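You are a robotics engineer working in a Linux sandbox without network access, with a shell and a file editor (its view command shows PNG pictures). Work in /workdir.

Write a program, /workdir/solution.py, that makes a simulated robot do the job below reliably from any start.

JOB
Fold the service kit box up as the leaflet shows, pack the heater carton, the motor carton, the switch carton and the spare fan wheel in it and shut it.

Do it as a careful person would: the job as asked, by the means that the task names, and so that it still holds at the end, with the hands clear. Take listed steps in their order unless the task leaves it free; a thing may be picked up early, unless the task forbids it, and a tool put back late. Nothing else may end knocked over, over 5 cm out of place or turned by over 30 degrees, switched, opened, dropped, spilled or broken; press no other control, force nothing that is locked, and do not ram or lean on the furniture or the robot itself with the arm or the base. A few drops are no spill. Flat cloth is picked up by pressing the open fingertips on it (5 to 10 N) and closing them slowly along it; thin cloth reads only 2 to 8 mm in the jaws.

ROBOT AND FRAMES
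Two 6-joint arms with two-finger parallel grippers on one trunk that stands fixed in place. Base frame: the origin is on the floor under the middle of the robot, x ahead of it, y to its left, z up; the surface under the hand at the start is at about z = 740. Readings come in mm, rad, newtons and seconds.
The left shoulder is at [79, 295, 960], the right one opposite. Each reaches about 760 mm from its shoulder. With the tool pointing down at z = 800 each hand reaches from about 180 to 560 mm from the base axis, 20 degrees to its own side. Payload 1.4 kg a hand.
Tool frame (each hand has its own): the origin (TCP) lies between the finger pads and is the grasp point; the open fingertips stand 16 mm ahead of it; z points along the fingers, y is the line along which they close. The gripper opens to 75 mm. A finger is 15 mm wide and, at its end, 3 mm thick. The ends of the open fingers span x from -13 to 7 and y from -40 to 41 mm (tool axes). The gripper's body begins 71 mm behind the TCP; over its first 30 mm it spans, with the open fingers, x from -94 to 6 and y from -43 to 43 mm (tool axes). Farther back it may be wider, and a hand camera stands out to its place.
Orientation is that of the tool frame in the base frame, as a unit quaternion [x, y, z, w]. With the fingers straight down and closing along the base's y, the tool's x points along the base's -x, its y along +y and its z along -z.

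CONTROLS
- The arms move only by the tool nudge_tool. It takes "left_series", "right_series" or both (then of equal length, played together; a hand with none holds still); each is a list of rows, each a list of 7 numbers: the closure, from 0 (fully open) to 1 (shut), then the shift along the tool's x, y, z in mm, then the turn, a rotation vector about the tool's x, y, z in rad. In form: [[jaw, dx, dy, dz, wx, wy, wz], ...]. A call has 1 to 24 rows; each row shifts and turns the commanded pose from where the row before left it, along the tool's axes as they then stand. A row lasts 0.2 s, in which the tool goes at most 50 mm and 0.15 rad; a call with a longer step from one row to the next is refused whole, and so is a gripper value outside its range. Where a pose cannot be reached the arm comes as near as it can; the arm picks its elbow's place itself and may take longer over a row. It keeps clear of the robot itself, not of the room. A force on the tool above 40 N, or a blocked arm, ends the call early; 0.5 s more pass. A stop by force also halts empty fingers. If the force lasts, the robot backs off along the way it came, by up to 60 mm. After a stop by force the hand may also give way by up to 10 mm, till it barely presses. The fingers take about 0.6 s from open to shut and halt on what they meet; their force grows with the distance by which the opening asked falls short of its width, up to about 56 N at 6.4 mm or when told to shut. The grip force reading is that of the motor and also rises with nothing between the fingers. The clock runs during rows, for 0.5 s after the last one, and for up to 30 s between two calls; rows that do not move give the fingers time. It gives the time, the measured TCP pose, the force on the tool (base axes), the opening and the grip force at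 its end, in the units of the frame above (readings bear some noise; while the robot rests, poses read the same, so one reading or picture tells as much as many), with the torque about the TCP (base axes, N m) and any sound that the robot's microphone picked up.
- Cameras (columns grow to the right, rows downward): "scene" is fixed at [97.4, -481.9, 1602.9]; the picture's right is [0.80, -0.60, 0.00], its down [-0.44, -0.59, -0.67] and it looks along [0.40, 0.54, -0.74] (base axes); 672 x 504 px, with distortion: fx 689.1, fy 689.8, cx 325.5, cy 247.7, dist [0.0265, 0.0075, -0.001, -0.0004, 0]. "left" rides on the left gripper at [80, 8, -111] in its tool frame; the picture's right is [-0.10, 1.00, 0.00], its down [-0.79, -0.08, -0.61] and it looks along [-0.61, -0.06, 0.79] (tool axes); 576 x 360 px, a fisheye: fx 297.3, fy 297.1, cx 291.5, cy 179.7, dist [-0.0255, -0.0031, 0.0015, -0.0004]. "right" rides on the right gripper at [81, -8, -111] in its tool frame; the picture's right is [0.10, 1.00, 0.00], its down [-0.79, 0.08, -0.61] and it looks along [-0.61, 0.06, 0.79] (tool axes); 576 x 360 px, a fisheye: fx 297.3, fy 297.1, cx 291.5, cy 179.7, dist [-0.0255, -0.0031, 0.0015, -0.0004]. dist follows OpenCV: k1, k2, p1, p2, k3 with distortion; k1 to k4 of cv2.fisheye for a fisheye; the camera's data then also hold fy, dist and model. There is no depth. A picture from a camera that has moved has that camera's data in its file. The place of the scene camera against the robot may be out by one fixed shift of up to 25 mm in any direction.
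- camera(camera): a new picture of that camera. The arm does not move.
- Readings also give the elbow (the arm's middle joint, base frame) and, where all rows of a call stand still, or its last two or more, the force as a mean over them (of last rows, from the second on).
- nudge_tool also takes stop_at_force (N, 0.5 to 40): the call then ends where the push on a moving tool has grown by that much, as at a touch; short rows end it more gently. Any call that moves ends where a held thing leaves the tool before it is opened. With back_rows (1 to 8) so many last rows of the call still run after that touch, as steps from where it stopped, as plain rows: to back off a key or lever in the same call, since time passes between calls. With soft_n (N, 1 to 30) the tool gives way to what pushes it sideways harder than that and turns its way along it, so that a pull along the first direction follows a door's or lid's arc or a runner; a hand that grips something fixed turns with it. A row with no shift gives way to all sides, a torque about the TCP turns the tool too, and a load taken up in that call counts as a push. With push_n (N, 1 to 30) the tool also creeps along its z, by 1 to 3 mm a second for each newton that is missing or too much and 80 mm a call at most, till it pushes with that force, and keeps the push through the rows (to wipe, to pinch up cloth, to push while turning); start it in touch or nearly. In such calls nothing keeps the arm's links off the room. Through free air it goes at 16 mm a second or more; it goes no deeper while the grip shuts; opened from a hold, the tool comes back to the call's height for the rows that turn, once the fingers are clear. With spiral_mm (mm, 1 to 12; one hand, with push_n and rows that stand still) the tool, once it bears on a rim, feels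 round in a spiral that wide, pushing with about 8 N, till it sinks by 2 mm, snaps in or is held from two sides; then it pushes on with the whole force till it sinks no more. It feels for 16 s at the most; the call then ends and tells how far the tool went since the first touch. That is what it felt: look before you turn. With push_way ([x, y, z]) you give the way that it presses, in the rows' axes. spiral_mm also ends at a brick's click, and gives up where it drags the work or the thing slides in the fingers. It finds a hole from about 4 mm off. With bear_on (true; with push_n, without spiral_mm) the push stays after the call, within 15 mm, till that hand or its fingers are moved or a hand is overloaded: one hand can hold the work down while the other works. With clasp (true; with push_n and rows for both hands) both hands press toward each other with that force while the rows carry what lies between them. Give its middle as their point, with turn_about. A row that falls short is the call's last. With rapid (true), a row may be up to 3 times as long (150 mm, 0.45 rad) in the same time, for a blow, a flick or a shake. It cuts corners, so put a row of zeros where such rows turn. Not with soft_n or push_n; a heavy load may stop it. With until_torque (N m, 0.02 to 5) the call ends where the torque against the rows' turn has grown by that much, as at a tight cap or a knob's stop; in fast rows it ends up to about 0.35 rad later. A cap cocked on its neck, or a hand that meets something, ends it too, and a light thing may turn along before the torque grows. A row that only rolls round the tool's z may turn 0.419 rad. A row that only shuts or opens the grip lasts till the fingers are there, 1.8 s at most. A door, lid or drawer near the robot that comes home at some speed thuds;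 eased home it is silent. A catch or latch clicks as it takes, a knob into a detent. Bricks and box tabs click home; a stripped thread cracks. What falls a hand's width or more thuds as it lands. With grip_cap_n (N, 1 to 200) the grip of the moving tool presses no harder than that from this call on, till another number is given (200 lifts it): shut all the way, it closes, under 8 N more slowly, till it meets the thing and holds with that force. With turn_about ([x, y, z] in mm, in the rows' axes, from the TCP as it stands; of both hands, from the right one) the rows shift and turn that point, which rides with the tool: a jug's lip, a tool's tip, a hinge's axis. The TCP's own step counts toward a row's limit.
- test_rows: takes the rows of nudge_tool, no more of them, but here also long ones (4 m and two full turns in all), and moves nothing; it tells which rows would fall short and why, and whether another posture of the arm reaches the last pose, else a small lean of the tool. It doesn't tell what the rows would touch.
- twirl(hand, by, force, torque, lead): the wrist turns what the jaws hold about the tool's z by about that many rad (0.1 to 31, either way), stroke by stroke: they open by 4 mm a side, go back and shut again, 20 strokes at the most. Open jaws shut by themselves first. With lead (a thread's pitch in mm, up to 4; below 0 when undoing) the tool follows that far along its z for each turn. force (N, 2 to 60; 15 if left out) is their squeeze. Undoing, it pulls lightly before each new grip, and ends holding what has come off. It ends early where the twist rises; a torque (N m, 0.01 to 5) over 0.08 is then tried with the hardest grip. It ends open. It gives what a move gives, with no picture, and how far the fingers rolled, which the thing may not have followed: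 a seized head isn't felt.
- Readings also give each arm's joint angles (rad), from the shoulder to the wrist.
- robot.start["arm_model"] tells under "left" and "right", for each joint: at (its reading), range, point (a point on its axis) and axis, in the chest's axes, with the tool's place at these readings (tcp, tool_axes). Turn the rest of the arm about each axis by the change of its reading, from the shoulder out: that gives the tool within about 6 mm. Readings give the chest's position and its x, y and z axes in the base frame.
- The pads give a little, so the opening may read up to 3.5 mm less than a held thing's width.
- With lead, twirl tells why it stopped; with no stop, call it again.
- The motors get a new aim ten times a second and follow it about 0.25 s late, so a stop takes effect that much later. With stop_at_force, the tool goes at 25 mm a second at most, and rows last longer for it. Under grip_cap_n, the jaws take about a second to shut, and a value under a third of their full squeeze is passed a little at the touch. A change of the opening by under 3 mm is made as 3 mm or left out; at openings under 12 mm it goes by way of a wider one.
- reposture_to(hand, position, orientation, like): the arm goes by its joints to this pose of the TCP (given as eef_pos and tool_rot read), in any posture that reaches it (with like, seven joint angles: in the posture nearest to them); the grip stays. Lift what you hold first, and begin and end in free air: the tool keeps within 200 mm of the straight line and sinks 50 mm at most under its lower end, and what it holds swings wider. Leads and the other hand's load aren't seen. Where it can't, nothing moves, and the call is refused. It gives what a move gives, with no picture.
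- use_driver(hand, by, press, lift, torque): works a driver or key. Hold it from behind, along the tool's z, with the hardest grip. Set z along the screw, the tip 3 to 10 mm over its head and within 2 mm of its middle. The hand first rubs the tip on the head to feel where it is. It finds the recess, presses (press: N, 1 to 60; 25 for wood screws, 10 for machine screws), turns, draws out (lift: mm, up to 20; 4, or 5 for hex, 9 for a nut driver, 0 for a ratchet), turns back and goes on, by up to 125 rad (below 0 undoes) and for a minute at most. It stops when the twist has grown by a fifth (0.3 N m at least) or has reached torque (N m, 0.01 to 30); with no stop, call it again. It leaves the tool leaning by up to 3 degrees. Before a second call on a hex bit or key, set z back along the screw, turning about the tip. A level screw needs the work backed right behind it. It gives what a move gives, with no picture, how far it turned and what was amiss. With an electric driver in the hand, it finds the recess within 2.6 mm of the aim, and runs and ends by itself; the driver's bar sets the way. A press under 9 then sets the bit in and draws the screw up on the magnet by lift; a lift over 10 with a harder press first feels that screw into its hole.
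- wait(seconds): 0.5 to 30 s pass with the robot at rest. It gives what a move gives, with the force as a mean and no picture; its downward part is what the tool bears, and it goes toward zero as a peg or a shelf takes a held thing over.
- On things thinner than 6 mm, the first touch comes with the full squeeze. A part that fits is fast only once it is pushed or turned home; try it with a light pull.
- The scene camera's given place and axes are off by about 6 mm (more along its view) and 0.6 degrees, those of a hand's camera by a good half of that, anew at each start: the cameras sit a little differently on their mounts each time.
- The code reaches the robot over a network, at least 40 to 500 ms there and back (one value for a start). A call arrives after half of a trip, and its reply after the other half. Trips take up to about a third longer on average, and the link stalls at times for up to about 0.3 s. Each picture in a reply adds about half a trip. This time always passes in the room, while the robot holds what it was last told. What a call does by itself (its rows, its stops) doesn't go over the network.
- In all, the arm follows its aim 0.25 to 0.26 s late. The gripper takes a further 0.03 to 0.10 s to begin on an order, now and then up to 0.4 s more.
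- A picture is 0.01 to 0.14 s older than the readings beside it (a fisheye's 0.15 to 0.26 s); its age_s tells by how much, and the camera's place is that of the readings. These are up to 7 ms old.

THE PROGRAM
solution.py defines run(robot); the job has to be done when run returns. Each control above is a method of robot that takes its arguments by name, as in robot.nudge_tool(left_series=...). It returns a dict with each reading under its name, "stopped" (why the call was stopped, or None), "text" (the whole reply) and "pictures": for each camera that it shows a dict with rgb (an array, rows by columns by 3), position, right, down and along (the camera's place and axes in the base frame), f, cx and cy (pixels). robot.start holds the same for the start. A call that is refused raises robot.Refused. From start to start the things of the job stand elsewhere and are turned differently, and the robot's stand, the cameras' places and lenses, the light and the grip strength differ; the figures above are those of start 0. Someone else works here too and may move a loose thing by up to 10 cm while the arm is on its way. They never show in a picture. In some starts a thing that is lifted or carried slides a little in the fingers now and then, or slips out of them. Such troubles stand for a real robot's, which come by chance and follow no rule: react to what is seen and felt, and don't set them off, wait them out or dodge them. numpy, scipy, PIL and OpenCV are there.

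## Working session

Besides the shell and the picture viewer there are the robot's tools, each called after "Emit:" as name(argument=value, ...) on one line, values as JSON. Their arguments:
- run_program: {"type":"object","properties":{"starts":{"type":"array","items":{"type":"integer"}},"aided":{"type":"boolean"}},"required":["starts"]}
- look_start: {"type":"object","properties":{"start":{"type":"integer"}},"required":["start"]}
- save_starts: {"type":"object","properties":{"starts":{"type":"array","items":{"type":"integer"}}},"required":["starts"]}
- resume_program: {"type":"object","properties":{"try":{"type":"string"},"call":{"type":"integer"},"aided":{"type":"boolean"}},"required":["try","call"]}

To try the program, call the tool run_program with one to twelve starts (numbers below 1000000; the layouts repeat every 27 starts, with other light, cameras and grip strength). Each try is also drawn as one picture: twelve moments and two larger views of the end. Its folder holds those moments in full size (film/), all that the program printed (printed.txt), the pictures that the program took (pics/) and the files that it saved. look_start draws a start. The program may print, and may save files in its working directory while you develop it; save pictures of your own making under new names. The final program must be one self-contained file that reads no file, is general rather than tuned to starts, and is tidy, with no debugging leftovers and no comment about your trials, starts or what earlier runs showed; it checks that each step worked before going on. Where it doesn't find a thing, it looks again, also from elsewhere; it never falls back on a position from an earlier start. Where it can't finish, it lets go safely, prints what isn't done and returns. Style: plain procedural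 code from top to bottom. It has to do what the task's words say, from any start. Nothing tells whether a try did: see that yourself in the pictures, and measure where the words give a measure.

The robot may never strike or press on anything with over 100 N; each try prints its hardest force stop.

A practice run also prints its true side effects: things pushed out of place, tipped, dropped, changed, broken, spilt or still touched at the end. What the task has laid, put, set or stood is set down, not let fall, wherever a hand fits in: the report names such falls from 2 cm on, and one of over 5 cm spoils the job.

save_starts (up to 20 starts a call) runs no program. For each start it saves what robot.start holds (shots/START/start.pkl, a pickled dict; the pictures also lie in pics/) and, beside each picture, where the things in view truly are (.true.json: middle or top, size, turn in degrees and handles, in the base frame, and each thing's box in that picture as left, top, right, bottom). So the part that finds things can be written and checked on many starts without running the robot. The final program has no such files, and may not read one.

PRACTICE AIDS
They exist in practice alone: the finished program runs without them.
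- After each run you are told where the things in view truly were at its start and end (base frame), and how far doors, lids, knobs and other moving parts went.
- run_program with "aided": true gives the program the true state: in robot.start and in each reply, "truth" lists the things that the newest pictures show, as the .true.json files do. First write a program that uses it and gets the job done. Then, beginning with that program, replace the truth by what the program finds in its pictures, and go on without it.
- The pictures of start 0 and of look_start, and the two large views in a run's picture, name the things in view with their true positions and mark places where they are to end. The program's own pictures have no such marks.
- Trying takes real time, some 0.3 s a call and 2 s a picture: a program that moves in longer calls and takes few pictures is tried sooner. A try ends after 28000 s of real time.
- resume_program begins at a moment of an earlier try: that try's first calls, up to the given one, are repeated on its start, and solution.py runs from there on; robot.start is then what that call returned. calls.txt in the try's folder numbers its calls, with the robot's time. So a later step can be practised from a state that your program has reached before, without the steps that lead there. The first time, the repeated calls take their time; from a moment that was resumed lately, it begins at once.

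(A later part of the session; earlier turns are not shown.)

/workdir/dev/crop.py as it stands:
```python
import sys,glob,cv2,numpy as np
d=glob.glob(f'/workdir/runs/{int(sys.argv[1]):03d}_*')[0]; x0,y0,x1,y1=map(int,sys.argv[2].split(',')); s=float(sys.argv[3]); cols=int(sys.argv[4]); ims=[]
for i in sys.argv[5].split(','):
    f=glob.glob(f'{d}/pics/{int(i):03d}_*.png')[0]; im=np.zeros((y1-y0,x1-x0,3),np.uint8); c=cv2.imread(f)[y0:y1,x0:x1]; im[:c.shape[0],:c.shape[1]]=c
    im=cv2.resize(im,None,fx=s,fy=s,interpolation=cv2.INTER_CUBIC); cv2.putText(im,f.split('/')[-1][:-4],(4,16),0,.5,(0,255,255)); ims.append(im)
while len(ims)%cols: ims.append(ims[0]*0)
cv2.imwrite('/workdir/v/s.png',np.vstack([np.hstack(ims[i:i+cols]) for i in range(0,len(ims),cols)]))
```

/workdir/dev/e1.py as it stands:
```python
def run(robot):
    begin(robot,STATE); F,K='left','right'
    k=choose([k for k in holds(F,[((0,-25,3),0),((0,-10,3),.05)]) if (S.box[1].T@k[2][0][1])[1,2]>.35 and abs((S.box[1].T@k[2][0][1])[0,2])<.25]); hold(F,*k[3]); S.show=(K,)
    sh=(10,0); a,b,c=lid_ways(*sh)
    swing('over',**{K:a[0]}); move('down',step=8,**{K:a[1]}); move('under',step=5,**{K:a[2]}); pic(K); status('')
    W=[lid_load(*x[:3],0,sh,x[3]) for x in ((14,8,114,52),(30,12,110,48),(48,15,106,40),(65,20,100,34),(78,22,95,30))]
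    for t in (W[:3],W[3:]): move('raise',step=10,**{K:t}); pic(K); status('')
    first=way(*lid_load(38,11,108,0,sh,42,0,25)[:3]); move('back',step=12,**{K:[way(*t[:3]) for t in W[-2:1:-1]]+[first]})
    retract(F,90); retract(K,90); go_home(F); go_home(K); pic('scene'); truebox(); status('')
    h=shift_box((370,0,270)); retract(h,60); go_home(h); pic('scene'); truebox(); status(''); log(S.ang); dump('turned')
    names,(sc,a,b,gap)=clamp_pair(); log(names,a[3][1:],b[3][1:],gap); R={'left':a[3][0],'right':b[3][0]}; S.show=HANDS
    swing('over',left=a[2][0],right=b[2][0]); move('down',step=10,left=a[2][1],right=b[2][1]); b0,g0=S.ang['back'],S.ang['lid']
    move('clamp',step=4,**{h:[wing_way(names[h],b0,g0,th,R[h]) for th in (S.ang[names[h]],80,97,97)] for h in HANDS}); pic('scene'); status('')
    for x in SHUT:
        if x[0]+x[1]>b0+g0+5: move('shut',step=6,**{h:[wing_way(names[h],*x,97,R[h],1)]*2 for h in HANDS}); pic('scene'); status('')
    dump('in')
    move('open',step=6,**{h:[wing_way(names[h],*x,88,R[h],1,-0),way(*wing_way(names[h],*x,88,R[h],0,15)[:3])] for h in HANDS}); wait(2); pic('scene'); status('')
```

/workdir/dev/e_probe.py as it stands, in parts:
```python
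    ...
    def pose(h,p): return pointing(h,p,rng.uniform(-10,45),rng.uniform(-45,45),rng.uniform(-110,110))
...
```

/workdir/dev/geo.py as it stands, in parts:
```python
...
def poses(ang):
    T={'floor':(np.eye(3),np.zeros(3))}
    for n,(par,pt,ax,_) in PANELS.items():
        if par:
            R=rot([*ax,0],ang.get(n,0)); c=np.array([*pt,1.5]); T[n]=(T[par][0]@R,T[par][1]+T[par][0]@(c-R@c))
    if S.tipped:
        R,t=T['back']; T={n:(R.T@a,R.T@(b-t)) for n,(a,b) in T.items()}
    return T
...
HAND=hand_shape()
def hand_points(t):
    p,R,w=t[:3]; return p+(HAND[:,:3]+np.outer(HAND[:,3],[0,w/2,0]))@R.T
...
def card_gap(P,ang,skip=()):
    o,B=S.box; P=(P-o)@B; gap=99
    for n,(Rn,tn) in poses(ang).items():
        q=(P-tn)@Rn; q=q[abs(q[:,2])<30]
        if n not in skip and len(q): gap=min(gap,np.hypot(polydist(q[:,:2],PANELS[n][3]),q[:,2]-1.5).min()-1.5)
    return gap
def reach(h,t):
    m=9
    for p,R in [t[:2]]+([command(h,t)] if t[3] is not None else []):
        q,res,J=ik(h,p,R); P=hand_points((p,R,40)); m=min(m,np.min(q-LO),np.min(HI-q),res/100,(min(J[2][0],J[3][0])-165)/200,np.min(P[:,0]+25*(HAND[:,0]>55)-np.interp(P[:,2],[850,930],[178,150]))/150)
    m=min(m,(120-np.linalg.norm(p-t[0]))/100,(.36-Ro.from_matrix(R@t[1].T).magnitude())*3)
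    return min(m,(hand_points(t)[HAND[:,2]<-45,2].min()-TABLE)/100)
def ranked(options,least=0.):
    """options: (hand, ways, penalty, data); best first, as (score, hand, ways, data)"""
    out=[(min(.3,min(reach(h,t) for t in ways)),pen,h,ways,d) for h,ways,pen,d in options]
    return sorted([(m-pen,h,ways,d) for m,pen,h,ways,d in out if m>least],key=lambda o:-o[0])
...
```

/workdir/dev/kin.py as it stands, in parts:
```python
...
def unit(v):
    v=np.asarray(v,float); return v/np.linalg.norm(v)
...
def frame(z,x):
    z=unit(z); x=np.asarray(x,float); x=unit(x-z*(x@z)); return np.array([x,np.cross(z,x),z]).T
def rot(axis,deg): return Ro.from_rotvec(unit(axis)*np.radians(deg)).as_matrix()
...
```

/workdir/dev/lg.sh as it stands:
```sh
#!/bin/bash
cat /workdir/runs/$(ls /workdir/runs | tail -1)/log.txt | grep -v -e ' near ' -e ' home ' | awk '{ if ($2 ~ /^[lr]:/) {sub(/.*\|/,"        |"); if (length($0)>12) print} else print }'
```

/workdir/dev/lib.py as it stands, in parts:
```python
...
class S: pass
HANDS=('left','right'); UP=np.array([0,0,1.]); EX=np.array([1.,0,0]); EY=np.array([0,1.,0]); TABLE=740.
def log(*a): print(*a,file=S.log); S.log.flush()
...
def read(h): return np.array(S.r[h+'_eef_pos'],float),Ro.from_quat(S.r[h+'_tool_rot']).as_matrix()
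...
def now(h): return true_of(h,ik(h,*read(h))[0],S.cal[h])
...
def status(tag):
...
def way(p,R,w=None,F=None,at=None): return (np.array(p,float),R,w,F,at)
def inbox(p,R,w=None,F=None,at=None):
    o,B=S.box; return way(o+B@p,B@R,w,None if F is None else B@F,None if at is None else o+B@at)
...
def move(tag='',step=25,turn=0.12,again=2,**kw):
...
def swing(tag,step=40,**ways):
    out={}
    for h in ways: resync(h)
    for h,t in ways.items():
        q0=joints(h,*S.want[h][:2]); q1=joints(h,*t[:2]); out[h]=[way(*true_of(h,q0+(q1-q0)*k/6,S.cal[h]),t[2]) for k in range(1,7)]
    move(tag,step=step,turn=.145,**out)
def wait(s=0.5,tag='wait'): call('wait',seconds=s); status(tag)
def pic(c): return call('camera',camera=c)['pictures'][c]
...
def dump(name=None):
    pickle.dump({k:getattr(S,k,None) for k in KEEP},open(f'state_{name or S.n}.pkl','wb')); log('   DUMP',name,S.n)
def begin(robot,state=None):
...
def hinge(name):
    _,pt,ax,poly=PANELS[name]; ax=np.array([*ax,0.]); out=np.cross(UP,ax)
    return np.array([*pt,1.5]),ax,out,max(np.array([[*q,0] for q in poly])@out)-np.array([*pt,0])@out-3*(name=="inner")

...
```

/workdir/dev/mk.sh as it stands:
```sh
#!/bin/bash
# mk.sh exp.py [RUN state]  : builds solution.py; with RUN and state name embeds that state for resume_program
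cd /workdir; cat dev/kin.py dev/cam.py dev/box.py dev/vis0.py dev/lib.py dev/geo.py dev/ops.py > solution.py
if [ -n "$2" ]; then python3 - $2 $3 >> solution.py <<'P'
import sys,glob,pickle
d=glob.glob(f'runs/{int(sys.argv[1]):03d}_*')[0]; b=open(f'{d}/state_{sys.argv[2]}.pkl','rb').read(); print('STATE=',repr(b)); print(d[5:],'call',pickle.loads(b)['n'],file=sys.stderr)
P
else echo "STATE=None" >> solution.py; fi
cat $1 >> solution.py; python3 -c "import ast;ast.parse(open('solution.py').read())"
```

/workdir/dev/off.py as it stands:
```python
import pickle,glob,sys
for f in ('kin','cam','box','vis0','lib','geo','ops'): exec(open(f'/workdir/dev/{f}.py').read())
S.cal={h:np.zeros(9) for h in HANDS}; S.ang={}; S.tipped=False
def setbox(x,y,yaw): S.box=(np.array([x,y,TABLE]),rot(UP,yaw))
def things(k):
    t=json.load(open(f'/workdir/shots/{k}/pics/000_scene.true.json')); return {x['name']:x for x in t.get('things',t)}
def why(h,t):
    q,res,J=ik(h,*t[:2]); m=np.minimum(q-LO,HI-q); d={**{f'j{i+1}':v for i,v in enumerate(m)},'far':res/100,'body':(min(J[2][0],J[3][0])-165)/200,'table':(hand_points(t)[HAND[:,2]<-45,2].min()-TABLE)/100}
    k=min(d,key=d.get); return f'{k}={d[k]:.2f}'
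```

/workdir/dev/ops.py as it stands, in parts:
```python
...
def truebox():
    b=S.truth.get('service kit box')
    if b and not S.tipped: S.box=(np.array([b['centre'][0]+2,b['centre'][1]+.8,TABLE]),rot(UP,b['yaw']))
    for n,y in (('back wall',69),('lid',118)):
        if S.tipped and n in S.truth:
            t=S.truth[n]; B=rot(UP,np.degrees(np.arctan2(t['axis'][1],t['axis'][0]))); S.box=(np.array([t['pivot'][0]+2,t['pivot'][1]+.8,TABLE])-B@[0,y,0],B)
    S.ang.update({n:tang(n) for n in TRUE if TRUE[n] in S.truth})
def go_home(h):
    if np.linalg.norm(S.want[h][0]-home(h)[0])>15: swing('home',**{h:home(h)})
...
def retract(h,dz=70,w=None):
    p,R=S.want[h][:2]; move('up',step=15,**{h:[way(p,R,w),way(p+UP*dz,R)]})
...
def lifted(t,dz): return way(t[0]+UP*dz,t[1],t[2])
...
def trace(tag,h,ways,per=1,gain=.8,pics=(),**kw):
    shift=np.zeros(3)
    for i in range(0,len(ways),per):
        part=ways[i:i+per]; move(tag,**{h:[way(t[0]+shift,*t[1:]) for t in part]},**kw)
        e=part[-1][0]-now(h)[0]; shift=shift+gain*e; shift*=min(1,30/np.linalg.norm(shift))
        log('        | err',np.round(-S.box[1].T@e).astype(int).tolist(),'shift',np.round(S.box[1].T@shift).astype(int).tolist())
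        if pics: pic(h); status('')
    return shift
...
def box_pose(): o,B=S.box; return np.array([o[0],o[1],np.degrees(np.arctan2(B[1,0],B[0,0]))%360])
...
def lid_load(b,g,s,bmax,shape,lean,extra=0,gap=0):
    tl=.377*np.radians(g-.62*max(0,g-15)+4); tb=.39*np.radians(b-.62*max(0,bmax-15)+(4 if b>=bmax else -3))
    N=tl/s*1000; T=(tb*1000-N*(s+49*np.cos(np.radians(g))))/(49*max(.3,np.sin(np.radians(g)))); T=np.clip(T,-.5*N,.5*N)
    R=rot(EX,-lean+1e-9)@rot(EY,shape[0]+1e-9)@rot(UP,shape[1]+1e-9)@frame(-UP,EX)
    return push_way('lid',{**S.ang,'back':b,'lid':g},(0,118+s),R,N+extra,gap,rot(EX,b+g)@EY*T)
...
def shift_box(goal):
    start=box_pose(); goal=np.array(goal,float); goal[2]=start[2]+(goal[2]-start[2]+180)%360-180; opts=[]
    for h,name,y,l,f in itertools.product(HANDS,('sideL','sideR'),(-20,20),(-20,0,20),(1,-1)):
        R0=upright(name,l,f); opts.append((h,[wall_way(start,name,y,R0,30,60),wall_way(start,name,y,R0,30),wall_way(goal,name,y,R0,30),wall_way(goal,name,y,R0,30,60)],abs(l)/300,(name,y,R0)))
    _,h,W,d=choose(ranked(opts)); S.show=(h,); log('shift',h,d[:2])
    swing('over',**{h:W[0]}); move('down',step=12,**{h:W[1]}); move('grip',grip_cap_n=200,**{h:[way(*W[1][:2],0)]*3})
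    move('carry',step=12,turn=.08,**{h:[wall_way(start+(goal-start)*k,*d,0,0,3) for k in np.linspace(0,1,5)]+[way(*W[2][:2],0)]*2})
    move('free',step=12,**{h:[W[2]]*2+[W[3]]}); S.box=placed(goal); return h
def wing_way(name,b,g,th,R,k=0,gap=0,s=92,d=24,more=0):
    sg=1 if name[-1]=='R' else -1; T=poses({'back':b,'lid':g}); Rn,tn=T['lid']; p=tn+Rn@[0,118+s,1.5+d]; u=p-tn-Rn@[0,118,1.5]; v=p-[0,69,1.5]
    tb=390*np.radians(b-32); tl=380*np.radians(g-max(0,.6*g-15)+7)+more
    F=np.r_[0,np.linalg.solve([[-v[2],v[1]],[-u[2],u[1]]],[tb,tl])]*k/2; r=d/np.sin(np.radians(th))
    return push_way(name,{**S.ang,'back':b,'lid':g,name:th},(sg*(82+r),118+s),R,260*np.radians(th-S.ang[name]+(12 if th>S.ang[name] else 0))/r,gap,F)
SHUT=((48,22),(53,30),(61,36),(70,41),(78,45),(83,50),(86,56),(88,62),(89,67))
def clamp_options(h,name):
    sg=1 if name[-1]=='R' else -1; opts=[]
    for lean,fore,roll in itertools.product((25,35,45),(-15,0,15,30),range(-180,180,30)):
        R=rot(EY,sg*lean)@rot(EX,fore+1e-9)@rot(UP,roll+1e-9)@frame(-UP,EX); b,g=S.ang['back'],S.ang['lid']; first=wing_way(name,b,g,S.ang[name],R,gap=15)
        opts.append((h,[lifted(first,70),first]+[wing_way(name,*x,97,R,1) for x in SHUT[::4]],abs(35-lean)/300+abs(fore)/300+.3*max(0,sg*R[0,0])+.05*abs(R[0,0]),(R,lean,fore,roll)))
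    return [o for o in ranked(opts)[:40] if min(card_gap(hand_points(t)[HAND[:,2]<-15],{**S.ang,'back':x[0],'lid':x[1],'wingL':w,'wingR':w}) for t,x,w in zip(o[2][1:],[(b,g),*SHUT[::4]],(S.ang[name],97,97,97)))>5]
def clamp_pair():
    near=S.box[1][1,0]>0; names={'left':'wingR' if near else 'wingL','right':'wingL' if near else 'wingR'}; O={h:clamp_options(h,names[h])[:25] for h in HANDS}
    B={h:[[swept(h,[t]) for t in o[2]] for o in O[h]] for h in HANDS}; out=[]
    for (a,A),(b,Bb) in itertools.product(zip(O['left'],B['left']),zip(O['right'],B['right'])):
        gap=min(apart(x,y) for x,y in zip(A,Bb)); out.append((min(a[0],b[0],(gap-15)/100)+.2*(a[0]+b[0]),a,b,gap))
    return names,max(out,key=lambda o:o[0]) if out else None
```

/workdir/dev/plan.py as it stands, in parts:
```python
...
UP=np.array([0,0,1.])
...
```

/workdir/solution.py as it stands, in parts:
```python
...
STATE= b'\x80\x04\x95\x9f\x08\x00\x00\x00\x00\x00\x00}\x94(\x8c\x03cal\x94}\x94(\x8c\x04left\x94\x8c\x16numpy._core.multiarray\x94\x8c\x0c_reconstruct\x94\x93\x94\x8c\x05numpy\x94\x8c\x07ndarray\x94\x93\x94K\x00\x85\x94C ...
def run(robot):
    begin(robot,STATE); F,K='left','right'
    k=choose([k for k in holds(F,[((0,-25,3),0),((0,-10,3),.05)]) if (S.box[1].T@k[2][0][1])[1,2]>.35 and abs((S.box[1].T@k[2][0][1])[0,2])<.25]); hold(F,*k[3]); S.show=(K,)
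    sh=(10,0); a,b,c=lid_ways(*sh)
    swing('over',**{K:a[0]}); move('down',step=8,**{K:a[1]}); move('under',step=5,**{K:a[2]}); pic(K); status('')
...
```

```bash
cd /workdir; ls runs/074_start5/pics | tail -26 | tr '\n' ' '; tail -30 runs/074_start5/calls.txt | head -10; grep -e '#51[123]' runs/074_start5/log.txt
```

```text
561_scene.json 561_scene.png 570_scene.json 570_scene.png 574_scene.json 574_scene.png 576_scene.json 576_scene.png 578_scene.json 578_scene.png 580_scene.json 580_scene.png 582_scene.json 582_scene.png 584_scene.json 584_scene.png 586_scene.json 586_scene.png 588_scene.json 588_scene.png 590_scene.json 590_scene.png 592_scene.json 592_scene.png 595_scene.json 595_scene.png 506 1023.2 s nudge_tool
507 1025.6 s nudge_tool
508 1027.4 s nudge_tool
509 1030.0 s nudge_tool
510 1030.0 s camera
511 1035.4 s nudge_tool
512 1037.6 s nudge_tool
513 1042.6 s nudge_tool
514 1042.7 s camera
515 1045.8 s nudge_tool
#511 over l:[-112,168,166] e[-3,1,-3] F[1,8,2] o0 g46 r:[117,169,167] e[3,-2,1] F[1,-4,-1] o0 g44 |  
#512 down l:[-111,168,99] e[-2,0,0] F[1,7,0] o0 g46 r:[116,171,100] e[2,0,4] F[1,2,0] o0 g44 |  
#513 clamp l:[-53,157,114] e[29,-5,9] F[0,0,0] o0 g46 r:[43,154,117] e[-38,-9,12] F[1,-1,1] o0 g45 | 372 19 741 y-93 t0 l=15 bwl=23
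```

```bash
cd /workdir; python3 dev/crop.py 74 60,100,360,380 2 2 570,574
```

```text
(no output)
```

View /workdir/v/s.png

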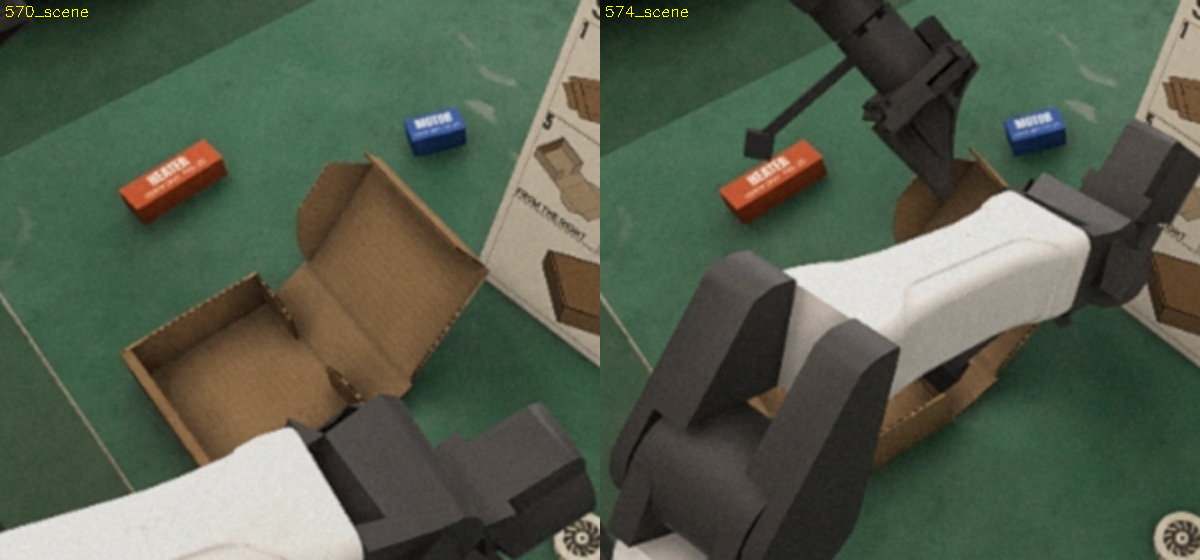

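```bash
cd /workdir; python3 - <<'E'
s=open('dev/ops.py').read()
s=s.replace("s=92,d=24,more=0","s=90,d=19,more=0").replace("itertools.product((25,35,45),(-15,0,15,30)","itertools.product((38,46,54),(-15,0,15,30)").replace("abs(35-lean)/300+abs(fore)/300+.3","abs(50-lean)/200+abs(fore)/300+.3")
s+='''def trace2(tag,ways,shift,gain=.7,**kw):
    move(tag,**{h:[way(t[0]+shift[h],*t[1:]) for t in w] for h,w in ways.items()},**kw)
    for h,w in ways.items():
        shift[h]=shift[h]+gain*(w[-1][0]-now(h)[0]); shift[h]*=min(1,25/np.linalg.norm(shift[h]))
    log('        | ERR',*[np.round(S.box[1].T@(now(h)[0]-w[-1][0])).astype(int).tolist() for h,w in ways.items()])
'''
open('dev/ops.py','w').write(s)
s=open('dev/e1.py').read()
s=s.replace("(65,20,100,34),(78,22,95,30))]","(62,30,100,34),(72,38,100,28),(81,44,100,24))]").replace("W[-2:1:-1]","W[-3:1:-1]").replace("lid_load(38,11,108","lid_load(38,16,108")
s=s[:s.index("    h=shift_box")]+'''    h=shift_box((360,0,270)); retract(h,60); pic(h); truebox(); go_home(h); pic('scene'); truebox(); status(''); log(S.ang['back'],S.ang['lid'],list(S.truth)); dump('turned')
    names,(sc,a,b,gap)=clamp_pair(); log(names,a[3][1:],b[3][1:],gap); R={'left':a[3][0],'right':b[3][0]}; S.show=HANDS
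    swing('over',left=a[2][0],right=b[2][0]); shift={h:np.zeros(3) for h in HANDS}; trace2('down',{'left':a[2][1:2],'right':b[2][1:2]},shift,step=10); b0,g0=S.ang['back'],S.ang['lid']
    for th in (75,88,97): trace2('clamp',{h:[wing_way(names[h],b0,g0,max(th,S.ang[names[h]]),R[h])]*2 for h in HANDS},shift,step=4); pic('left'); status('')
    for x in SHUT:
        if x[0]+x[1]>b0+g0+5: trace2('shut',{h:[wing_way(names[h],*x,97,R[h],1)]*2 for h in HANDS},shift,step=6); pic('scene'); status(''); pic('left'); status('')
    dump('in')
    move('open',step=6,**{h:[wing_way(names[h],*x,88,R[h],1,-0),way(*wing_way(names[h],*x,88,R[h],0,15)[:3])] for h in HANDS}); wait(2); pic('scene'); status('')
'''
open('dev/e1.py','w').write(s)
E
dev/mk.sh dev/e1.py 73 ears
```

```text
073_start5 call 483
```

Emit:
resume_program(try="073_start5", call=483, aided=true)

```text
start 5: the program ran to its end; ended at 1069 s after 66 calls; force stops 0; side effects: none; picture: runs/075_start5/film.png
truly, at the start (base frame, mm): service kit box middle [423.0, 6.0, 741.0], turned 172.0 degrees; heater carton middle [442.0, 275.0, 753.0], turned 2.0 degrees; service kit box inside top [422.0, 4.0, 743.0], turned 172.0 degrees; motor carton middle [692.0, 149.0, 753.0], turned -20.0 degrees; switch carton middle [465.0, -357.0, 751.0], turned -180.0 degrees; spare fan wheel middle [513.0, -282.0, 748.0], turned -163.0 degrees; service kit box right side middle [312.0, 20.0, 741.0], turned to 0.0 degrees (shut 90.0, open 0.0); service kit box right front ear middle [325.0, 114.0, 741.0], turned to -0.0 degrees (shut 90.0, open 0.0); service kit box right lid wing middle [299.0, -165.0, 741.0], turned to 0.0 degrees (shut 90.0, open 0.0); service kit box right back ear middle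 [300.0, -72.0, 741.0], turned to 0.0 degrees (shut 90.0, open 0.0); service kit box lid middle [399.0, -175.0, 741.0], turned to -0.0 degrees (shut 90.0, open 0.0); service kit box back wall middle [410.0, -87.0, 741.0], turned to -0.0 degrees (shut 90.0, open 0.0); service kit box front wall middle [435.0, 99.0, 741.0], turned to -0.0 degrees (shut 90.0, open 0.0); service kit box wall top middle [439.0, 126.0, 741.0], turned to -0.0 degrees (shut 90.0, open 0.0); service kit box lid flap middle [388.0, -258.0, 741.0], turned to 0.0 degrees (shut 90.0, open 0.0); service kit box inner wall middle [442.0, 153.0, 741.0], turned to -0.0 degrees (shut 90.0, open 0.0)
truly, at the end (base frame, mm): service kit box middle [227.0, -35.0, 741.0], turned -65.0 degrees; heater carton middle [446.0, 262.0, 753.0], turned 4.0 degrees; service kit box inside top [228.0, -34.0, 743.0], turned -65.0 degrees; motor carton middle [692.0, 149.0, 753.0], turned -20.0 degrees; switch carton middle [465.0, -357.0, 751.0], turned -180.0 degrees; spare fan wheel middle [514.0, -288.0, 748.0], turned -168.0 degrees; service kit box left lid wing middle [314.0, 103.0, 832.0], turned to 72.2 degrees (shut 90.0, open 0.0); service kit box right lid wing middle [391.0, -58.0, 832.0], turned to 61.0 degrees (shut 90.0, open 0.0); service kit box right back ear middle [310.0, -61.0, 766.0], turned to 92.6 degrees (shut 90.0, open 0.0); service kit box right side middle [264.0, -114.0, 766.0], turned to 89.1 degrees (shut 90.0, open 0.0); service kit box lid middle [362.0, 28.0, 819.0], turned to 18.3 degrees (shut 90.0, open 0.0); service kit box lid flap middle [387.0, 40.0, 886.0], turned to 73.6 degrees (shut 90.0, open 0.0); service kit box left back ear middle [261.0, 46.0, 766.0], turned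 to 90.6 degrees (shut 90.0, open 0.0); service kit box back wall middle [308.0, 3.0, 755.0], turned to 33.8 degrees (shut 90.0, open 0.0); service kit box right front ear middle [192.0, -115.0, 766.0], turned to 89.6 degrees (shut 90.0, open 0.0); service kit box left side middle [190.0, 43.0, 766.0], turned to 90.3 degrees (shut 90.0, open 0.0)
truly, parts that move: service kit box right side turns from 90 (shut) to 0 (open) degrees: 0 at the start, 0 to 89.1 on the way, 89.1 at the end; service kit box right front ear turns from 90 (shut) to 0 (open) degrees: -0 at the start, -0 to 89.6 on the way, 89.6 at the end; service kit box right lid wing turns from 90 (shut) to 0 (open) degrees: 0 at the start, 0 to 61 on the way, 61 at the end; service kit box right back ear turns from 90 (shut) to 0 (open) degrees: 0 at the start, 0 to 92.8 on the way, 92.6 at the end; service kit box lid turns from 90 (shut) to 0 (open) degrees: -0 at the start, -0 to 37.6 on the way, 18.3 at the end; service kit box back wall turns from 90 (shut) to 0 (open) degrees: -0 at the start, -0 to 77.1 on the way, 33.8 at the end; service kit box front wall turns from 90 (shut) to 0 (open) degrees: -0 at the start, -0 to 89.4 on the way, 89.4 at the end; service kit box wall top turns from 90 (shut) to 0 (open) degrees: -0 at the start, -0 to 88.3 on the way, 88.2 at the end
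```

```bash
cd /workdir; dev/lg.sh | grep -v -e ' over ' -e ' up ' -e ' down ' -e ' hold ' -e '| err' -e resync -e ' close ' -e ' ease ' | sed 's/ o0 g4.//g' | cut -c1-170
```

```text
#490 under r:[0,239,22] e[0,2,-2] F[-1,1,0] |  
#492 raise r:[0,155,128] e[0,1,-2] F[1,1,-1] |  l=37
#494 raise r:[0,36,147] e[0,14,13] F[4,10,5] |  lf=77 l=38 bwl=77
#496 back r:[-1,196,103] e[-1,0,2] F[0,-1,0] |  lf=74 l=18
shift left ('sideL', 20)
#505 grip l:[-85,19,29] e[2,-1,-1] F[1,-1,0] o2 g60 | 396 54 742 y-178 t0 ls=90
#506 carry l:[16,-34,28] e[-1,-1,-2] F[0,-1,0] o2 g60 | 362 1 743 y-91 t1 
#507 free l:[40,-37,80] e[3,-2,-6] F[0,-1,-2] o30 g0 | 362 1 741 y-90 t0 bwl=33
32.7 17.9 ['service kit box', 'heater carton', 'inside', 'motor carton', 'switch carton', 'spare fan wheel', 'right side', 'left side', 'right front ear', 'right lid wing
   DUMP turned 511
{'left': 'wingL', 'right': 'wingR'} (54, 0, -30) (54, 0, -150) 102.26992594142916
        | ERR [-2, 0, -2] [2, 0, 2]
#514 clamp l:[-82,147,108] e[9,-7,-2] F[-1,3,0] r:[73,144,117] e[-17,-9,9] F[1,0,1] | 340 9 742 y-88 t0 bwl=39
        | ERR [10, -7, -1] [-19, -9, 7]
#516 clamp l:[-75,149,116] e[18,-8,4] F[0,-3,0] r:[72,148,115] e[-26,-11,11] F[0,-3,0] | 339 6 743 y-89 t1 
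        | ERR [12, -4, 6] [-15, -4, 5]
#518 clamp l:[-75,151,112] e[23,-8,4] F[0,-3,0] r:[73,150,111] e[-32,-10,10] F[0,-2,1] | 338 6 742 y-89 t0 
        | ERR [9, -1, 1] [-11, -1, 0]
#520 shut l:[-85,107,110] e[19,-13,-15] F[0,2,-1] r:[82,106,111] e[-24,-15,-11] F[1,5,0] | 307 -4 742 y-83 t0 l=19
        | ERR [-1, -6, -19] [-2, -7, -18]
        | 307 -4 741 y-83 t0 
#523 shut l:[-87,92,130] e[17,-9,-12] F[0,1,0] r:[82,90,132] e[-24,-11,-6] F[1,6,-2] | 303 -5 746 y-82 t5 
        | ERR [-2, 2, -2] [-2, 0, -1]
#526 shut l:[-87,65,138] e[15,-7,-4] F[0,2,-1] r:[85,64,137] e[-21,-8,0] F[1,0,-2] | 285 -11 745 y-80 t6 bwl=40
        | ERR [-3, 3, 7] [1, 2, 5]
#529 shut l:[-88,37,131] e[13,-5,0] F[0,3,-1] r:[87,37,132] e[-19,-7,5] F[0,1,0] | 260 -14 742 y-76 t5 
        | ERR [-4, 3, 6] [3, 2, 7]
#532 shut l:[-86,13,120] e[12,-6,3] F[-1,1,-1] r:[87,14,119] e[-17,-6,7] F[0,1,0] | 239 -25 741 y-71 t2 
        | ERR [-1, 0, 5] [3, 1, 4]
#535 shut l:[-86,-2,106] e[11,-6,4] F[-1,0,0] r:[86,-2,106] e[-16,-7,9] F[1,4,-2] | 235 -28 741 y-69 t1 bwl=39
        | ERR [-1, 0, 3] [2, 0, 3]
#538 shut l:[-85,-10,95] e[11,-5,7] F[-1,1,1] r:[86,-9,94] e[-15,-5,11] F[2,1,0] | 233 -29 741 y-68 t1 
        | ERR [-1, 1, 4] [2, 2, 3]
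#541 shut l:[-86,-18,79] e[10,-6,6] F[-1,0,1] r:[85,-18,80] e[-15,-6,11] F[2,0,1] | 231 -31 741 y-67 t0 bwl=37
        | ERR [-1, -1, 0] [1, 0, 1]
#544 shut l:[-84,-21,69] e[10,-7,5] F[-1,1,0] r:[85,-20,70] e[-14,-5,10] F[0,0,0] | 230 -31 741 y-66 t0 bwl=36
        | ERR [0, -1, 0] [1, 1, 0]
   DUMP in 546
#547 open l:[-103,-23,68] e[0,-3,-2] F[2,-3,-1] r:[102,-23,70] e[-1,-3,-1] F[0,0,0] | 227 -35 741 y-65 t0 bwl=34
#548 wait l:[-103,-23,68] e[0,-3,-2] F[1,-1,-2] r:[102,-23,70] e[-1,-3,-1] F[0,0,-1] |  
```

```bash
cd /workdir
cat >> dev/ops.py <<'E'
ITEMS={'heater carton':((100,34,26),(-20,32,0)),'motor carton':((58,32,26),(-38,-28,0)),'switch carton':((48,28,22),(54,25,90)),'spare fan wheel':((42,42,16),(30,-27,0))}
def item_way(pose,G,w,z=TABLE,back=0,dz=0):
    """G: (height of the grasp, tool axes in the item's frame)"""
    R=rot(UP,pose[2]+1e-9)@G[1]; return way(np.array([pose[0],pose[1],z+G[0]+dz])-back*R[:,2],R,w)
def grips(name):
    size=ITEMS[name][0]; out=[]
    for turn in (range(0,360,30) if size[0]==size[1] else (0,180) if size[0]>60 else (0,90,180,270)):
        for pitch in (-45,-30,-15,0,15,30,45):
            R=rot(UP,turn+1e-9)@rot(EY,pitch+1e-9)@frame(-UP,EX); low=min((R@[x,0,16])[2] for x in (-7,5))
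            out.append(((max(size[2]*.35-2,4)-low,R),size[0] if turn%180==90 else size[1],abs(pitch)/300+.03*(turn%180==90)))
    return out
def pack_options(name,pose):
    o,B=S.box; x,y,a=ITEMS[name][1]; c=o+B@[x,y,0]; opts=[]; size=ITEMS[name][0]
    for h,(G,w,pen) in itertools.product(HANDS,grips(name)):
        if reach(h,item_way(pose,G,w))<.02: continue
        for turn in (range(0,360,30) if size[0]==size[1] else (0,180)):
            goal=(c[0],c[1],box_pose()[2]+a+turn); put=item_way(goal,G,w+8,TABLE+3)
            if abs((B.T@put[1])[1,1])>.9: opts.append((h,[item_way(pose,G,min(75,w+30),dz=70),item_way(pose,G,min(75,w+30)),item_way(goal,G,w,dz=80),put],pen,(G,w,goal)))
    return [o for o in ranked(opts)[:30] if card_gap(hand_points(o[2][3]),S.ang,('floor',))>3]
def pack(name):
    t=S.truth[name]; pose=(t['centre'][0]+2,t['centre'][1]+.8,t['yaw']); sc,h,W,(G,w,goal)=pack_options(name,pose)[0]; S.show=(h,); log(name,h,round(sc,2),w)
    swing('over',**{h:W[0]}); trace('down',h,[lifted(W[1],25),W[1]],step=10); move('grip',grip_cap_n=12,**{h:[way(*W[1][:2],0)]*6})
    move('lift',step=15,**{h:item_way(pose,G,0,dz=110)}); swing('carry',**{h:item_way(goal,G,0,dz=110)})
    trace('put',h,[item_way(goal,G,0,dz=z) for z in (60,15,3)],step=8); move('free',**{h:[way(*S.want[h][:2],w+8)]*3}); move('up',step=15,**{h:lifted(W[3],90)}); go_home(h); pic('scene'); truebox(); status('')
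    t=S.truth.get(name); log('   ->',t and (np.round(S.box[1].T@(t['centre']-S.box[0]+[2,.8,0])),t['yaw']))
E
cat > dev/e1.py <<'E'
def run(robot):
    begin(robot,STATE); pic('scene'); truebox()
    for n in ITEMS: pack(n)
    dump('packed')
E
dev/mk.sh dev/e1.py 75 turned
```

```text
075_start5 call 511
```

Emit:
resume_program(try="075_start5", call=511, aided=true)

```text
start 5: the program crashed; ended at 1056 s after 14 calls; force stops 0; side effects: none; picture: runs/076_start5/film.png
truly, at the start (base frame, mm): service kit box middle [423.0, 6.0, 741.0], turned 172.0 degrees; heater carton middle [442.0, 275.0, 753.0], turned 2.0 degrees; service kit box inside top [422.0, 4.0, 743.0], turned 172.0 degrees; motor carton middle [692.0, 149.0, 753.0], turned -20.0 degrees; switch carton middle [465.0, -357.0, 751.0], turned -180.0 degrees; spare fan wheel middle [513.0, -282.0, 748.0], turned -163.0 degrees; service kit box right side middle [312.0, 20.0, 741.0], turned to 0.0 degrees (shut 90.0, open 0.0); service kit box right front ear middle [325.0, 114.0, 741.0], turned to -0.0 degrees (shut 90.0, open 0.0); service kit box right lid wing middle [299.0, -165.0, 741.0], turned to 0.0 degrees (shut 90.0, open 0.0); service kit box right back ear middle [300.0, -72.0, 741.0], turned to 0.0 degrees (shut 90.0, open 0.0); service kit box lid middle [399.0, -175.0, 741.0], turned to -0.0 degrees (shut 90.0, open 0.0); service kit box back wall middle [410.0, -87.0, 741.0], turned to -0.0 degrees (shut 90.0, open 0.0); service kit box front wall middle [435.0, 99.0, 741.0], turned to -0.0 degrees (shut 90.0, open 0.0); service kit box wall top middle [439.0, 126.0, 741.0], turned to -0.0 degrees (shut 90.0, open 0.0); service kit box lid flap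 middle [388.0, -258.0, 741.0], turned to 0.0 degrees (shut 90.0, open 0.0); service kit box inner wall middle [442.0, 153.0, 741.0], turned to -0.0 degrees (shut 90.0, open 0.0)
truly, at the end (base frame, mm): service kit box middle [362.0, 1.0, 741.0], turned -90.0 degrees; heater carton middle [393.0, 22.0, 756.0], turned -90.0 degrees; service kit box inside top [364.0, 1.0, 743.0], turned -90.0 degrees; motor carton middle [692.0, 149.0, 753.0], turned -20.0 degrees; switch carton middle [465.0, -357.0, 751.0], turned -180.0 degrees; spare fan wheel middle [514.0, -288.0, 748.0], turned -168.0 degrees; service kit box right side middle [362.0, -85.0, 766.0], turned to 89.1 degrees (shut 90.0, open 0.0); service kit box left side middle [363.0, 88.0, 766.0], turned to 90.3 degrees (shut 90.0, open 0.0); service kit box right front ear middle [296.0, -56.0, 766.0], turned to 89.6 degrees (shut 90.0, open 0.0); service kit box right lid wing middle [502.0, -90.0, 830.0], turned to 60.9 degrees (shut 90.0, open 0.0); service kit box left lid wing middle [502.0, 88.0, 831.0], turned to 72.2 degrees (shut 90.0, open 0.0); service kit box right back ear middle [426.0, -58.0, 766.0], turned to 92.8 degrees (shut 90.0, open 0.0); service kit box left back ear middle [428.0, 60.0, 766.0], turned to 90.8 degrees (shut 90.0, open 0.0); service kit box wall top middle [296.0, 2.0, 791.0], turned to 88.2 degrees (shut 90.0, open 0.0); service kit box front wall middle [293.0, 2.0, 766.0], turned to 89.4 degrees (shut 90.0, open 0.0); service kit box back wall middle [452.0, 1.0, 755.0], turned to 32.7 degrees (shut 90.0, open 0.0)
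truly, parts that move: service kit box right side turns from 90 (shut) to 0 (open) degrees: 0 at the start, 0 to 89.1 on the way, 89.1 at the end; service kit box right front ear turns from 90 (shut) to 0 (open) degrees: -0 at the start, -0 to 89.6 on the way, 89.6 at the end; service kit box right lid wing turns from 90 (shut) to 0 (open) degrees: 0 at the start, 0 to 61 on the way, 60.9 at the end; service kit box right back ear turns from 90 (shut) to 0 (open) degrees: 0 at the start, 0 to 92.8 on the way, 92.8 at the end; service kit box lid turns from 90 (shut) to 0 (open) degrees: -0 at the start, -0 to 37.6 on the way, 17.9 at the end; service kit box back wall turns from 90 (shut) to 0 (open) degrees: -0 at the start, -0 to 77.1 on the way, 32.7 at the end; service kit box front wall turns from 90 (shut) to 0 (open) degrees: -0 at the start, -0 to 89.4 on the way, 89.4 at the end; service kit box wall top turns from 90 (shut) to 0 (open) degrees: -0 at the start, -0 to 88.3 on the way, 88.2 at the end
Traceback (most recent call last):
  File "solution.py", line 747, in run
    for n in ITEMS: pack(n)
                    ~~~~^^^
  File "solution.py", line 739, in pack
    t=S.truth[name]; pose=(t['centre'][0]+2,t['centre'][1]+.8,t['yaw']); sc,h,W,(G,w,goal)=pack_options(name,pose)[0]; S.show=(h,); log(name,h,round(sc,2),w)
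                                                                                           ~~~~~~~~~~~~~~~~~~~~~~~^^^
IndexError: list index out of range
```

```bash
cd /workdir; dev/lg.sh | grep -v -e ' over ' -e ' up '  -e ' hold ' -e '| err' -e resync -e ' close ' -e ' ease ' | sed 's/ o0 g4.//g' | cut -c1-170
```

```text
heater carton left 0.3 34
#514 down l:[-262,83,32] e[-1,-1,0] F[-1,-3,1] o64 g0 |  
#515 down l:[-261,84,7] e[-1,-1,0] F[0,0,0] o64 g0 |  
#516 grip l:[-262,81,4] e[-1,-3,-4] F[0,-5,-2] o37 g0 |  
#517 lift l:[-262,81,109] e[-1,-2,-8] F[0,0,-1] o33 g13 |  
#518 carry l:[-22,31,116] e[-2,-1,-1] F[-3,-2,-2] o33 g13 |  
#519 put l:[-19,30,67] e[0,-1,0] F[0,0,0] o33 g13 |  
#520 put l:[-20,31,22] e[0,-2,0] F[1,0,1] o33 g13 |  
#521 put l:[-20,30,10] e[1,-3,0] F[1,1,0] o33 g13 |  
#522 free l:[-20,31,9] e[0,-3,-1] F[0,0,0] o42 g0 |  
   -> (array([-21.,  31.,  16.]), -90.0)
```

```bash
cd /workdir; cat > dev/t10.py <<'E'
exec(open('/workdir/dev/off.py').read())
for k in range(27):
    T=things(k); b=T['service kit box']; s=f"{k:2d} box {b['centre'][0]:.0f},{b['centre'][1]:.0f},{b['yaw']:.0f} |"
    for n in ITEMS:
        if n not in T: s+=' ?'; continue
        t=T[n]; pose=(*t['centre'][:2],t['yaw']); size=ITEMS[n][0]; best=[]
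        for h in HANDS:
          for turn in (range(0,360,30) if size[0]==size[1] else (0,180) if size[0]>60 else (0,90,180,270)):
            for pitch in (-60,-45,-30,-15,0,15,30,45,60):
              for roll in (0,-15,15,-30,30):
                R=rot(UP,turn+1e-9)@rot(EX,roll+1e-9)@rot(EY,pitch+1e-9)@frame(-UP,EX); G=(4-min((R@[x,y,16])[2] for x in (-7,5) for y in (-20,20)),R)
                m=reach(h,item_way(pose,G,50))
                if m>.04: best.append((abs(roll)*3+abs(pitch),h[0],pitch,roll))
        s+=f" {pose[0]:.0f},{pose[1]:.0f}"+(':'+'%s%d/%d'%min(best)[1:] if best and min(best)[0]>15 else '' if best else ':NONE')
    print(s)
E
python3 dev/t10.py
```

```text
 0 box 467,147,162 | 605,404:l30/0 699,87:l45/-30 654,-62:r45/-15 519,-305
 1 box 511,88,179 | 481,478 572,407 534,-333 454,-291
 2 box 456,-67,-170 | 696,70:l45/-15 268,73 260,-146 301,-318
 3 box 475,-21,-168 | 529,262 389,259 357,-325 568,-410
 4 box 454,202,-157 | 342,440 687,346:l45/0 424,-135 657,-297:r30/0
 5 box 423,6,172 | 442,275 692,149:l45/0 465,-357 513,-282
 6 box 533,-31,151 | 529,322 349,339 574,-357 625,-237:r-30/0
 7 box 468,103,-165 | 442,449 761,452:NONE 412,-212 377,-316
 8 box 424,187,26 | 595,535:l-30/0 645,148:l30/0 486,-315 346,-251
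 9 box 484,-34,-152 | 422,252 713,84:NONE 432,-364 401,-283
10 box 454,-14,-33 | 425,335 245,333 271,-198 480,-258
11 box 476,96,-149 | 379,539 506,407 343,-269 380,-144
12 box 515,-73,38 | 657,289:l45/0 633,182:l30/0 472,-325 390,-333
13 box 434,150,177 | 377,499 574,391 313,-214 586,-106:r-30/0
14 box 480,86,-173 | 370,356 560,330 300,-122 638,-204:r30/0
15 box 455,-31,157 | 677,142:l45/0 319,290 545,-570:r30/0 292,-404
16 box 496,13,10 | 593,374 462,330 407,-293 555,-395
17 box 402,181,8 | 611,357:l30/0 478,480 533,-162 307,-187
18 box 337,145,139 | 315,459 564,453 408,-160 532,-163
19 box 365,-55,-177 | 357,214 585,-88:r30/0 570,-512:r30/0 539,-348
20 box 490,21,-8 | 511,430 337,398 294,-43 549,-240
21 box 422,133,-158 | 424,477 576,374 602,-188 644,131:l30/0
22 box 442,-182,-14 | 449,270 654,211:l30/0 509,-365 591,-410
23 box 440,39,-20 | 471,377 614,411:l30/0 407,-181 444,-367
24 box 506,156,-177 | 287,259 503,417 625,-267:r30/0 354,-341
25 box 519,36,114 | 375,425 588,378 598,-238 324,-224
26 box 411,146,-173 | 345,362 616,331:l30/0 382,-192 296,-179
```

```bash
cd /workdir; python3 - <<'E'
s=open('dev/ops.py').read()
s=s[:s.index('def pack(name)')]+'''def park_options(name,pose,spots):
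    opts=[]
    for h,(G,w,pen) in itertools.product(HANDS,grips(name)):
        if reach(h,item_way(pose,G,w))<.02: continue
        for c,turn in itertools.product(spots,(-40,0,40)):
            goal=(*c,pose[2]+turn); opts.append((h,[item_way(pose,G,min(75,w+30),back=40,dz=35),item_way(pose,G,min(75,w+30)),item_way(goal,G,w,dz=80),item_way(goal,G,w+20)],pen,(G,w,goal)))
    return ranked(opts)
def pack(name):
    t=S.truth[name]; pose=(t['centre'][0]+2,t['centre'][1]+.8,t['yaw']); opts=pack_options(name,pose); z=TABLE+3*bool(opts)
    sc,h,W,(G,w,goal)=(opts or park_options(name,pose,[(480,260)]))[0]; S.show=(h,); log(name,h,round(sc,2),w)
    swing('over',**{h:W[0]}); trace('down',h,[lifted(W[1],25),W[1]],step=10); move('grip',grip_cap_n=12,**{h:[way(*S.want[h][:2],0)]*6})
    move('lift',step=15,**{h:item_way(pose,G,0,dz=60,back=30)}); swing('carry',**{h:item_way(goal,G,0,dz=110)})
    trace('put',h,[item_way(goal,G,0,z,dz=d) for d in (60,15,0)],step=8); move('free',**{h:[way(*S.want[h][:2],w+8)]*3}); move('up',step=15,**{h:lifted(W[3],90)}); go_home(h); pic('scene'); truebox(); status('')
    t=S.truth.get(name); log('   ->',t and (np.round(S.box[1].T@(t['centre']-S.box[0]+[2,.8,0])),t['yaw']))
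    if not opts: pack(name)
def corner_way(name,b,g,th,at,a,d,fore=0,flip=1,N=0,F=0,gap=0,out_gap=0):
    """one fingertip on the lid, `a` inside the crease of `name`; the other finger's pad on that panel, `d` below the lid"""
    T=poses({'back':b,'lid':g,name:th}); c,ax,out,L=hinge(name); c=np.array([*at,0.]); (Rl,tl),(Rn,tn)=T['lid'],T[name]
    A=tn+Rn@(c+out*d/np.sin(np.radians(th))-UP*out_gap); B=tl+Rl@(c-out*a-UP*(gap+1.5)); y=unit(A-B); z=unit(-UP-y*(y@-UP)); z=rot(y,fore+1e-9)@z
    if (z@Rl[:,2])<.1 and name=='flap': z=-z
    R=frame(z,np.cross(y,z)*flip); return inbox((A+B)/2-14*z,R,np.linalg.norm(A-B),Rn[:,2]*N+F,A)
def pin_force(b,g,s,d,more=0):
    Rn,tn=poses({'back':b,'lid':g})['lid']; p=tn+Rn@[0,118+s,1.5+d]; u=p-tn-Rn@[0,118,1.5]; v=p-[0,69,1.5]
    return np.r_[0,np.linalg.solve([[-v[2],v[1]],[-u[2],u[1]]],[390*np.radians(b-32),380*np.radians(g-max(0,.6*g-15)+7)+more])]
def wing_corner(name,b,g,th,shape,k=0,gap=0,out_gap=0,s=92,d=22):
    N=260*np.radians(th-S.ang[name]+(14 if th>S.ang[name] else 0))/d*np.sin(np.radians(th))
    return corner_way(name,b,g,th,(82 if name[-1]=='R' else -82,118+s),shape[2],d,*shape[:2],N,pin_force(b,g,s,d)*k/2,gap,out_gap)
def corner_options(h,name):
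    opts=[]; b,g=S.ang['back'],S.ang['lid']; f=S.ang[name]
    for shape in itertools.product((-20,-10,0,10,20),(1,-1),(22,30)):
        first=wing_corner(name,b,g,f,shape,0,10,10)
        opts.append((h,[lifted(first,70),first]+[wing_corner(name,*x,97,shape,1) for x in SHUT[2::3]],abs(shape[0])/300,shape))
    return ranked(opts,-1)
'''
open('dev/ops.py','w').write(s)
E
cat > dev/t10.py <<'E'
exec(open('/workdir/dev/off.py').read())
S.ang={"sideL":89,"sideR":89,"front":90,"top":90,"inner":90,"fearL":90,"fearR":90,"bearL":90,"bearR":90,"flap":66,'back':33,'lid':18,'wingL':65,'wingR':65}
setbox(362,0,270)
for h,n in (('left','wingL'),('right','wingR')):
  for o in corner_options(h,n)[:4]:
    print(h,round(o[0],2),o[3],[why(h,t) for t in o[2]],[np.round(S.box[1].T@t[1][:,2],2).tolist() for t in o[2][1:]],[round(t[2]) for t in o[2]],[round(card_gap(hand_points(t)[HAND[:,2]<-5],{**S.ang,'back':x[0],'lid':x[1],n:w})) for t,x,w in zip(o[2][1:],[(33,18),*SHUT[2::3]],(65,97,97,97))])
E
python3 dev/t10.py; cat > dev/e1.py <<'E'
def run(robot):
    begin(robot,STATE); pic('scene'); truebox()
    for n in ITEMS: pack(n)
    dump('packed')
E
dev/mk.sh dev/e1.py 75 turned
```

```text
left -0.32 (-20, -1, 30) ['j4=-0.26', 'j6=-0.01', 'j6=0.42', 'body=0.28', 'body=0.09'] [[-0.42, 0.18, -0.89], [-0.17, 0.31, -0.94], [0.17, 0.52, -0.84], [0.42, 0.51, -0.75]] [59, 59, 38, 38, 38] [-1, -1, -1, -1]
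left -0.37 (-10, -1, 30) ['j4=-0.34', 'j4=-0.21', 'j6=0.35', 'j6=0.31', 'j6=0.10'] [[-0.36, 0.02, -0.93], [-0.05, 0.18, -0.98], [0.28, 0.38, -0.88], [0.5, 0.36, -0.79]] [59, 59, 38, 38, 38] [0, 0, 1, 3]
left -0.38 (-20, -1, 22) ['j4=-0.31', 'j4=-0.19', 'j4=0.55', 'body=0.25', 'body=0.02'] [[-0.46, 0.14, -0.88], [-0.21, 0.29, -0.94], [0.14, 0.58, -0.8], [0.44, 0.6, -0.67]] [52, 52, 33, 33, 33] [-1, -1, -1, 0]
left -0.47 (-10, -1, 22) ['far=-0.44', 'j4=-0.26', 'j6=0.52', 'body=0.30', 'body=0.10'] [[-0.4, -0.02, -0.92], [-0.07, 0.18, -0.98], [0.27, 0.47, -0.84], [0.55, 0.46, -0.7]] [52, 52, 33, 33, 33] [-1, -1, 1, 1]
right -0.32 (20, 1, 30) ['j4=-0.26', 'j6=-0.01', 'j6=0.42', 'body=0.28', 'body=0.09'] [[0.42, 0.18, -0.89], [0.17, 0.31, -0.94], [-0.17, 0.52, -0.84], [-0.42, 0.51, -0.75]] [59, 59, 38, 38, 38] [-1, -1, -1, -1]
right -0.37 (10, 1, 30) ['j4=-0.34', 'j4=-0.21', 'j6=0.35', 'j6=0.31', 'j6=0.10'] [[0.36, 0.02, -0.93], [0.05, 0.18, -0.98], [-0.28, 0.38, -0.88], [-0.5, 0.36, -0.79]] [59, 59, 38, 38, 38] [0, 0, 1, 3]
right -0.38 (20, 1, 22) ['j4=-0.31', 'j4=-0.19', 'j4=0.55', 'body=0.25', 'body=0.02'] [[0.46, 0.14, -0.88], [0.21, 0.29, -0.94], [-0.14, 0.58, -0.8], [-0.44, 0.6, -0.67]] [52, 52, 33, 33, 33] [-1, -1, -1, 0]
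right -0.47 (10, 1, 22) ['far=-0.44', 'j4=-0.26', 'j6=0.52', 'body=0.30', 'body=0.10'] [[0.4, -0.02, -0.92], [0.07, 0.18, -0.98], [-0.27, 0.47, -0.84], [-0.55, 0.46, -0.7]] [52, 52, 33, 33, 33] [-1, -1, 1, 1]075_start5 call 511
```

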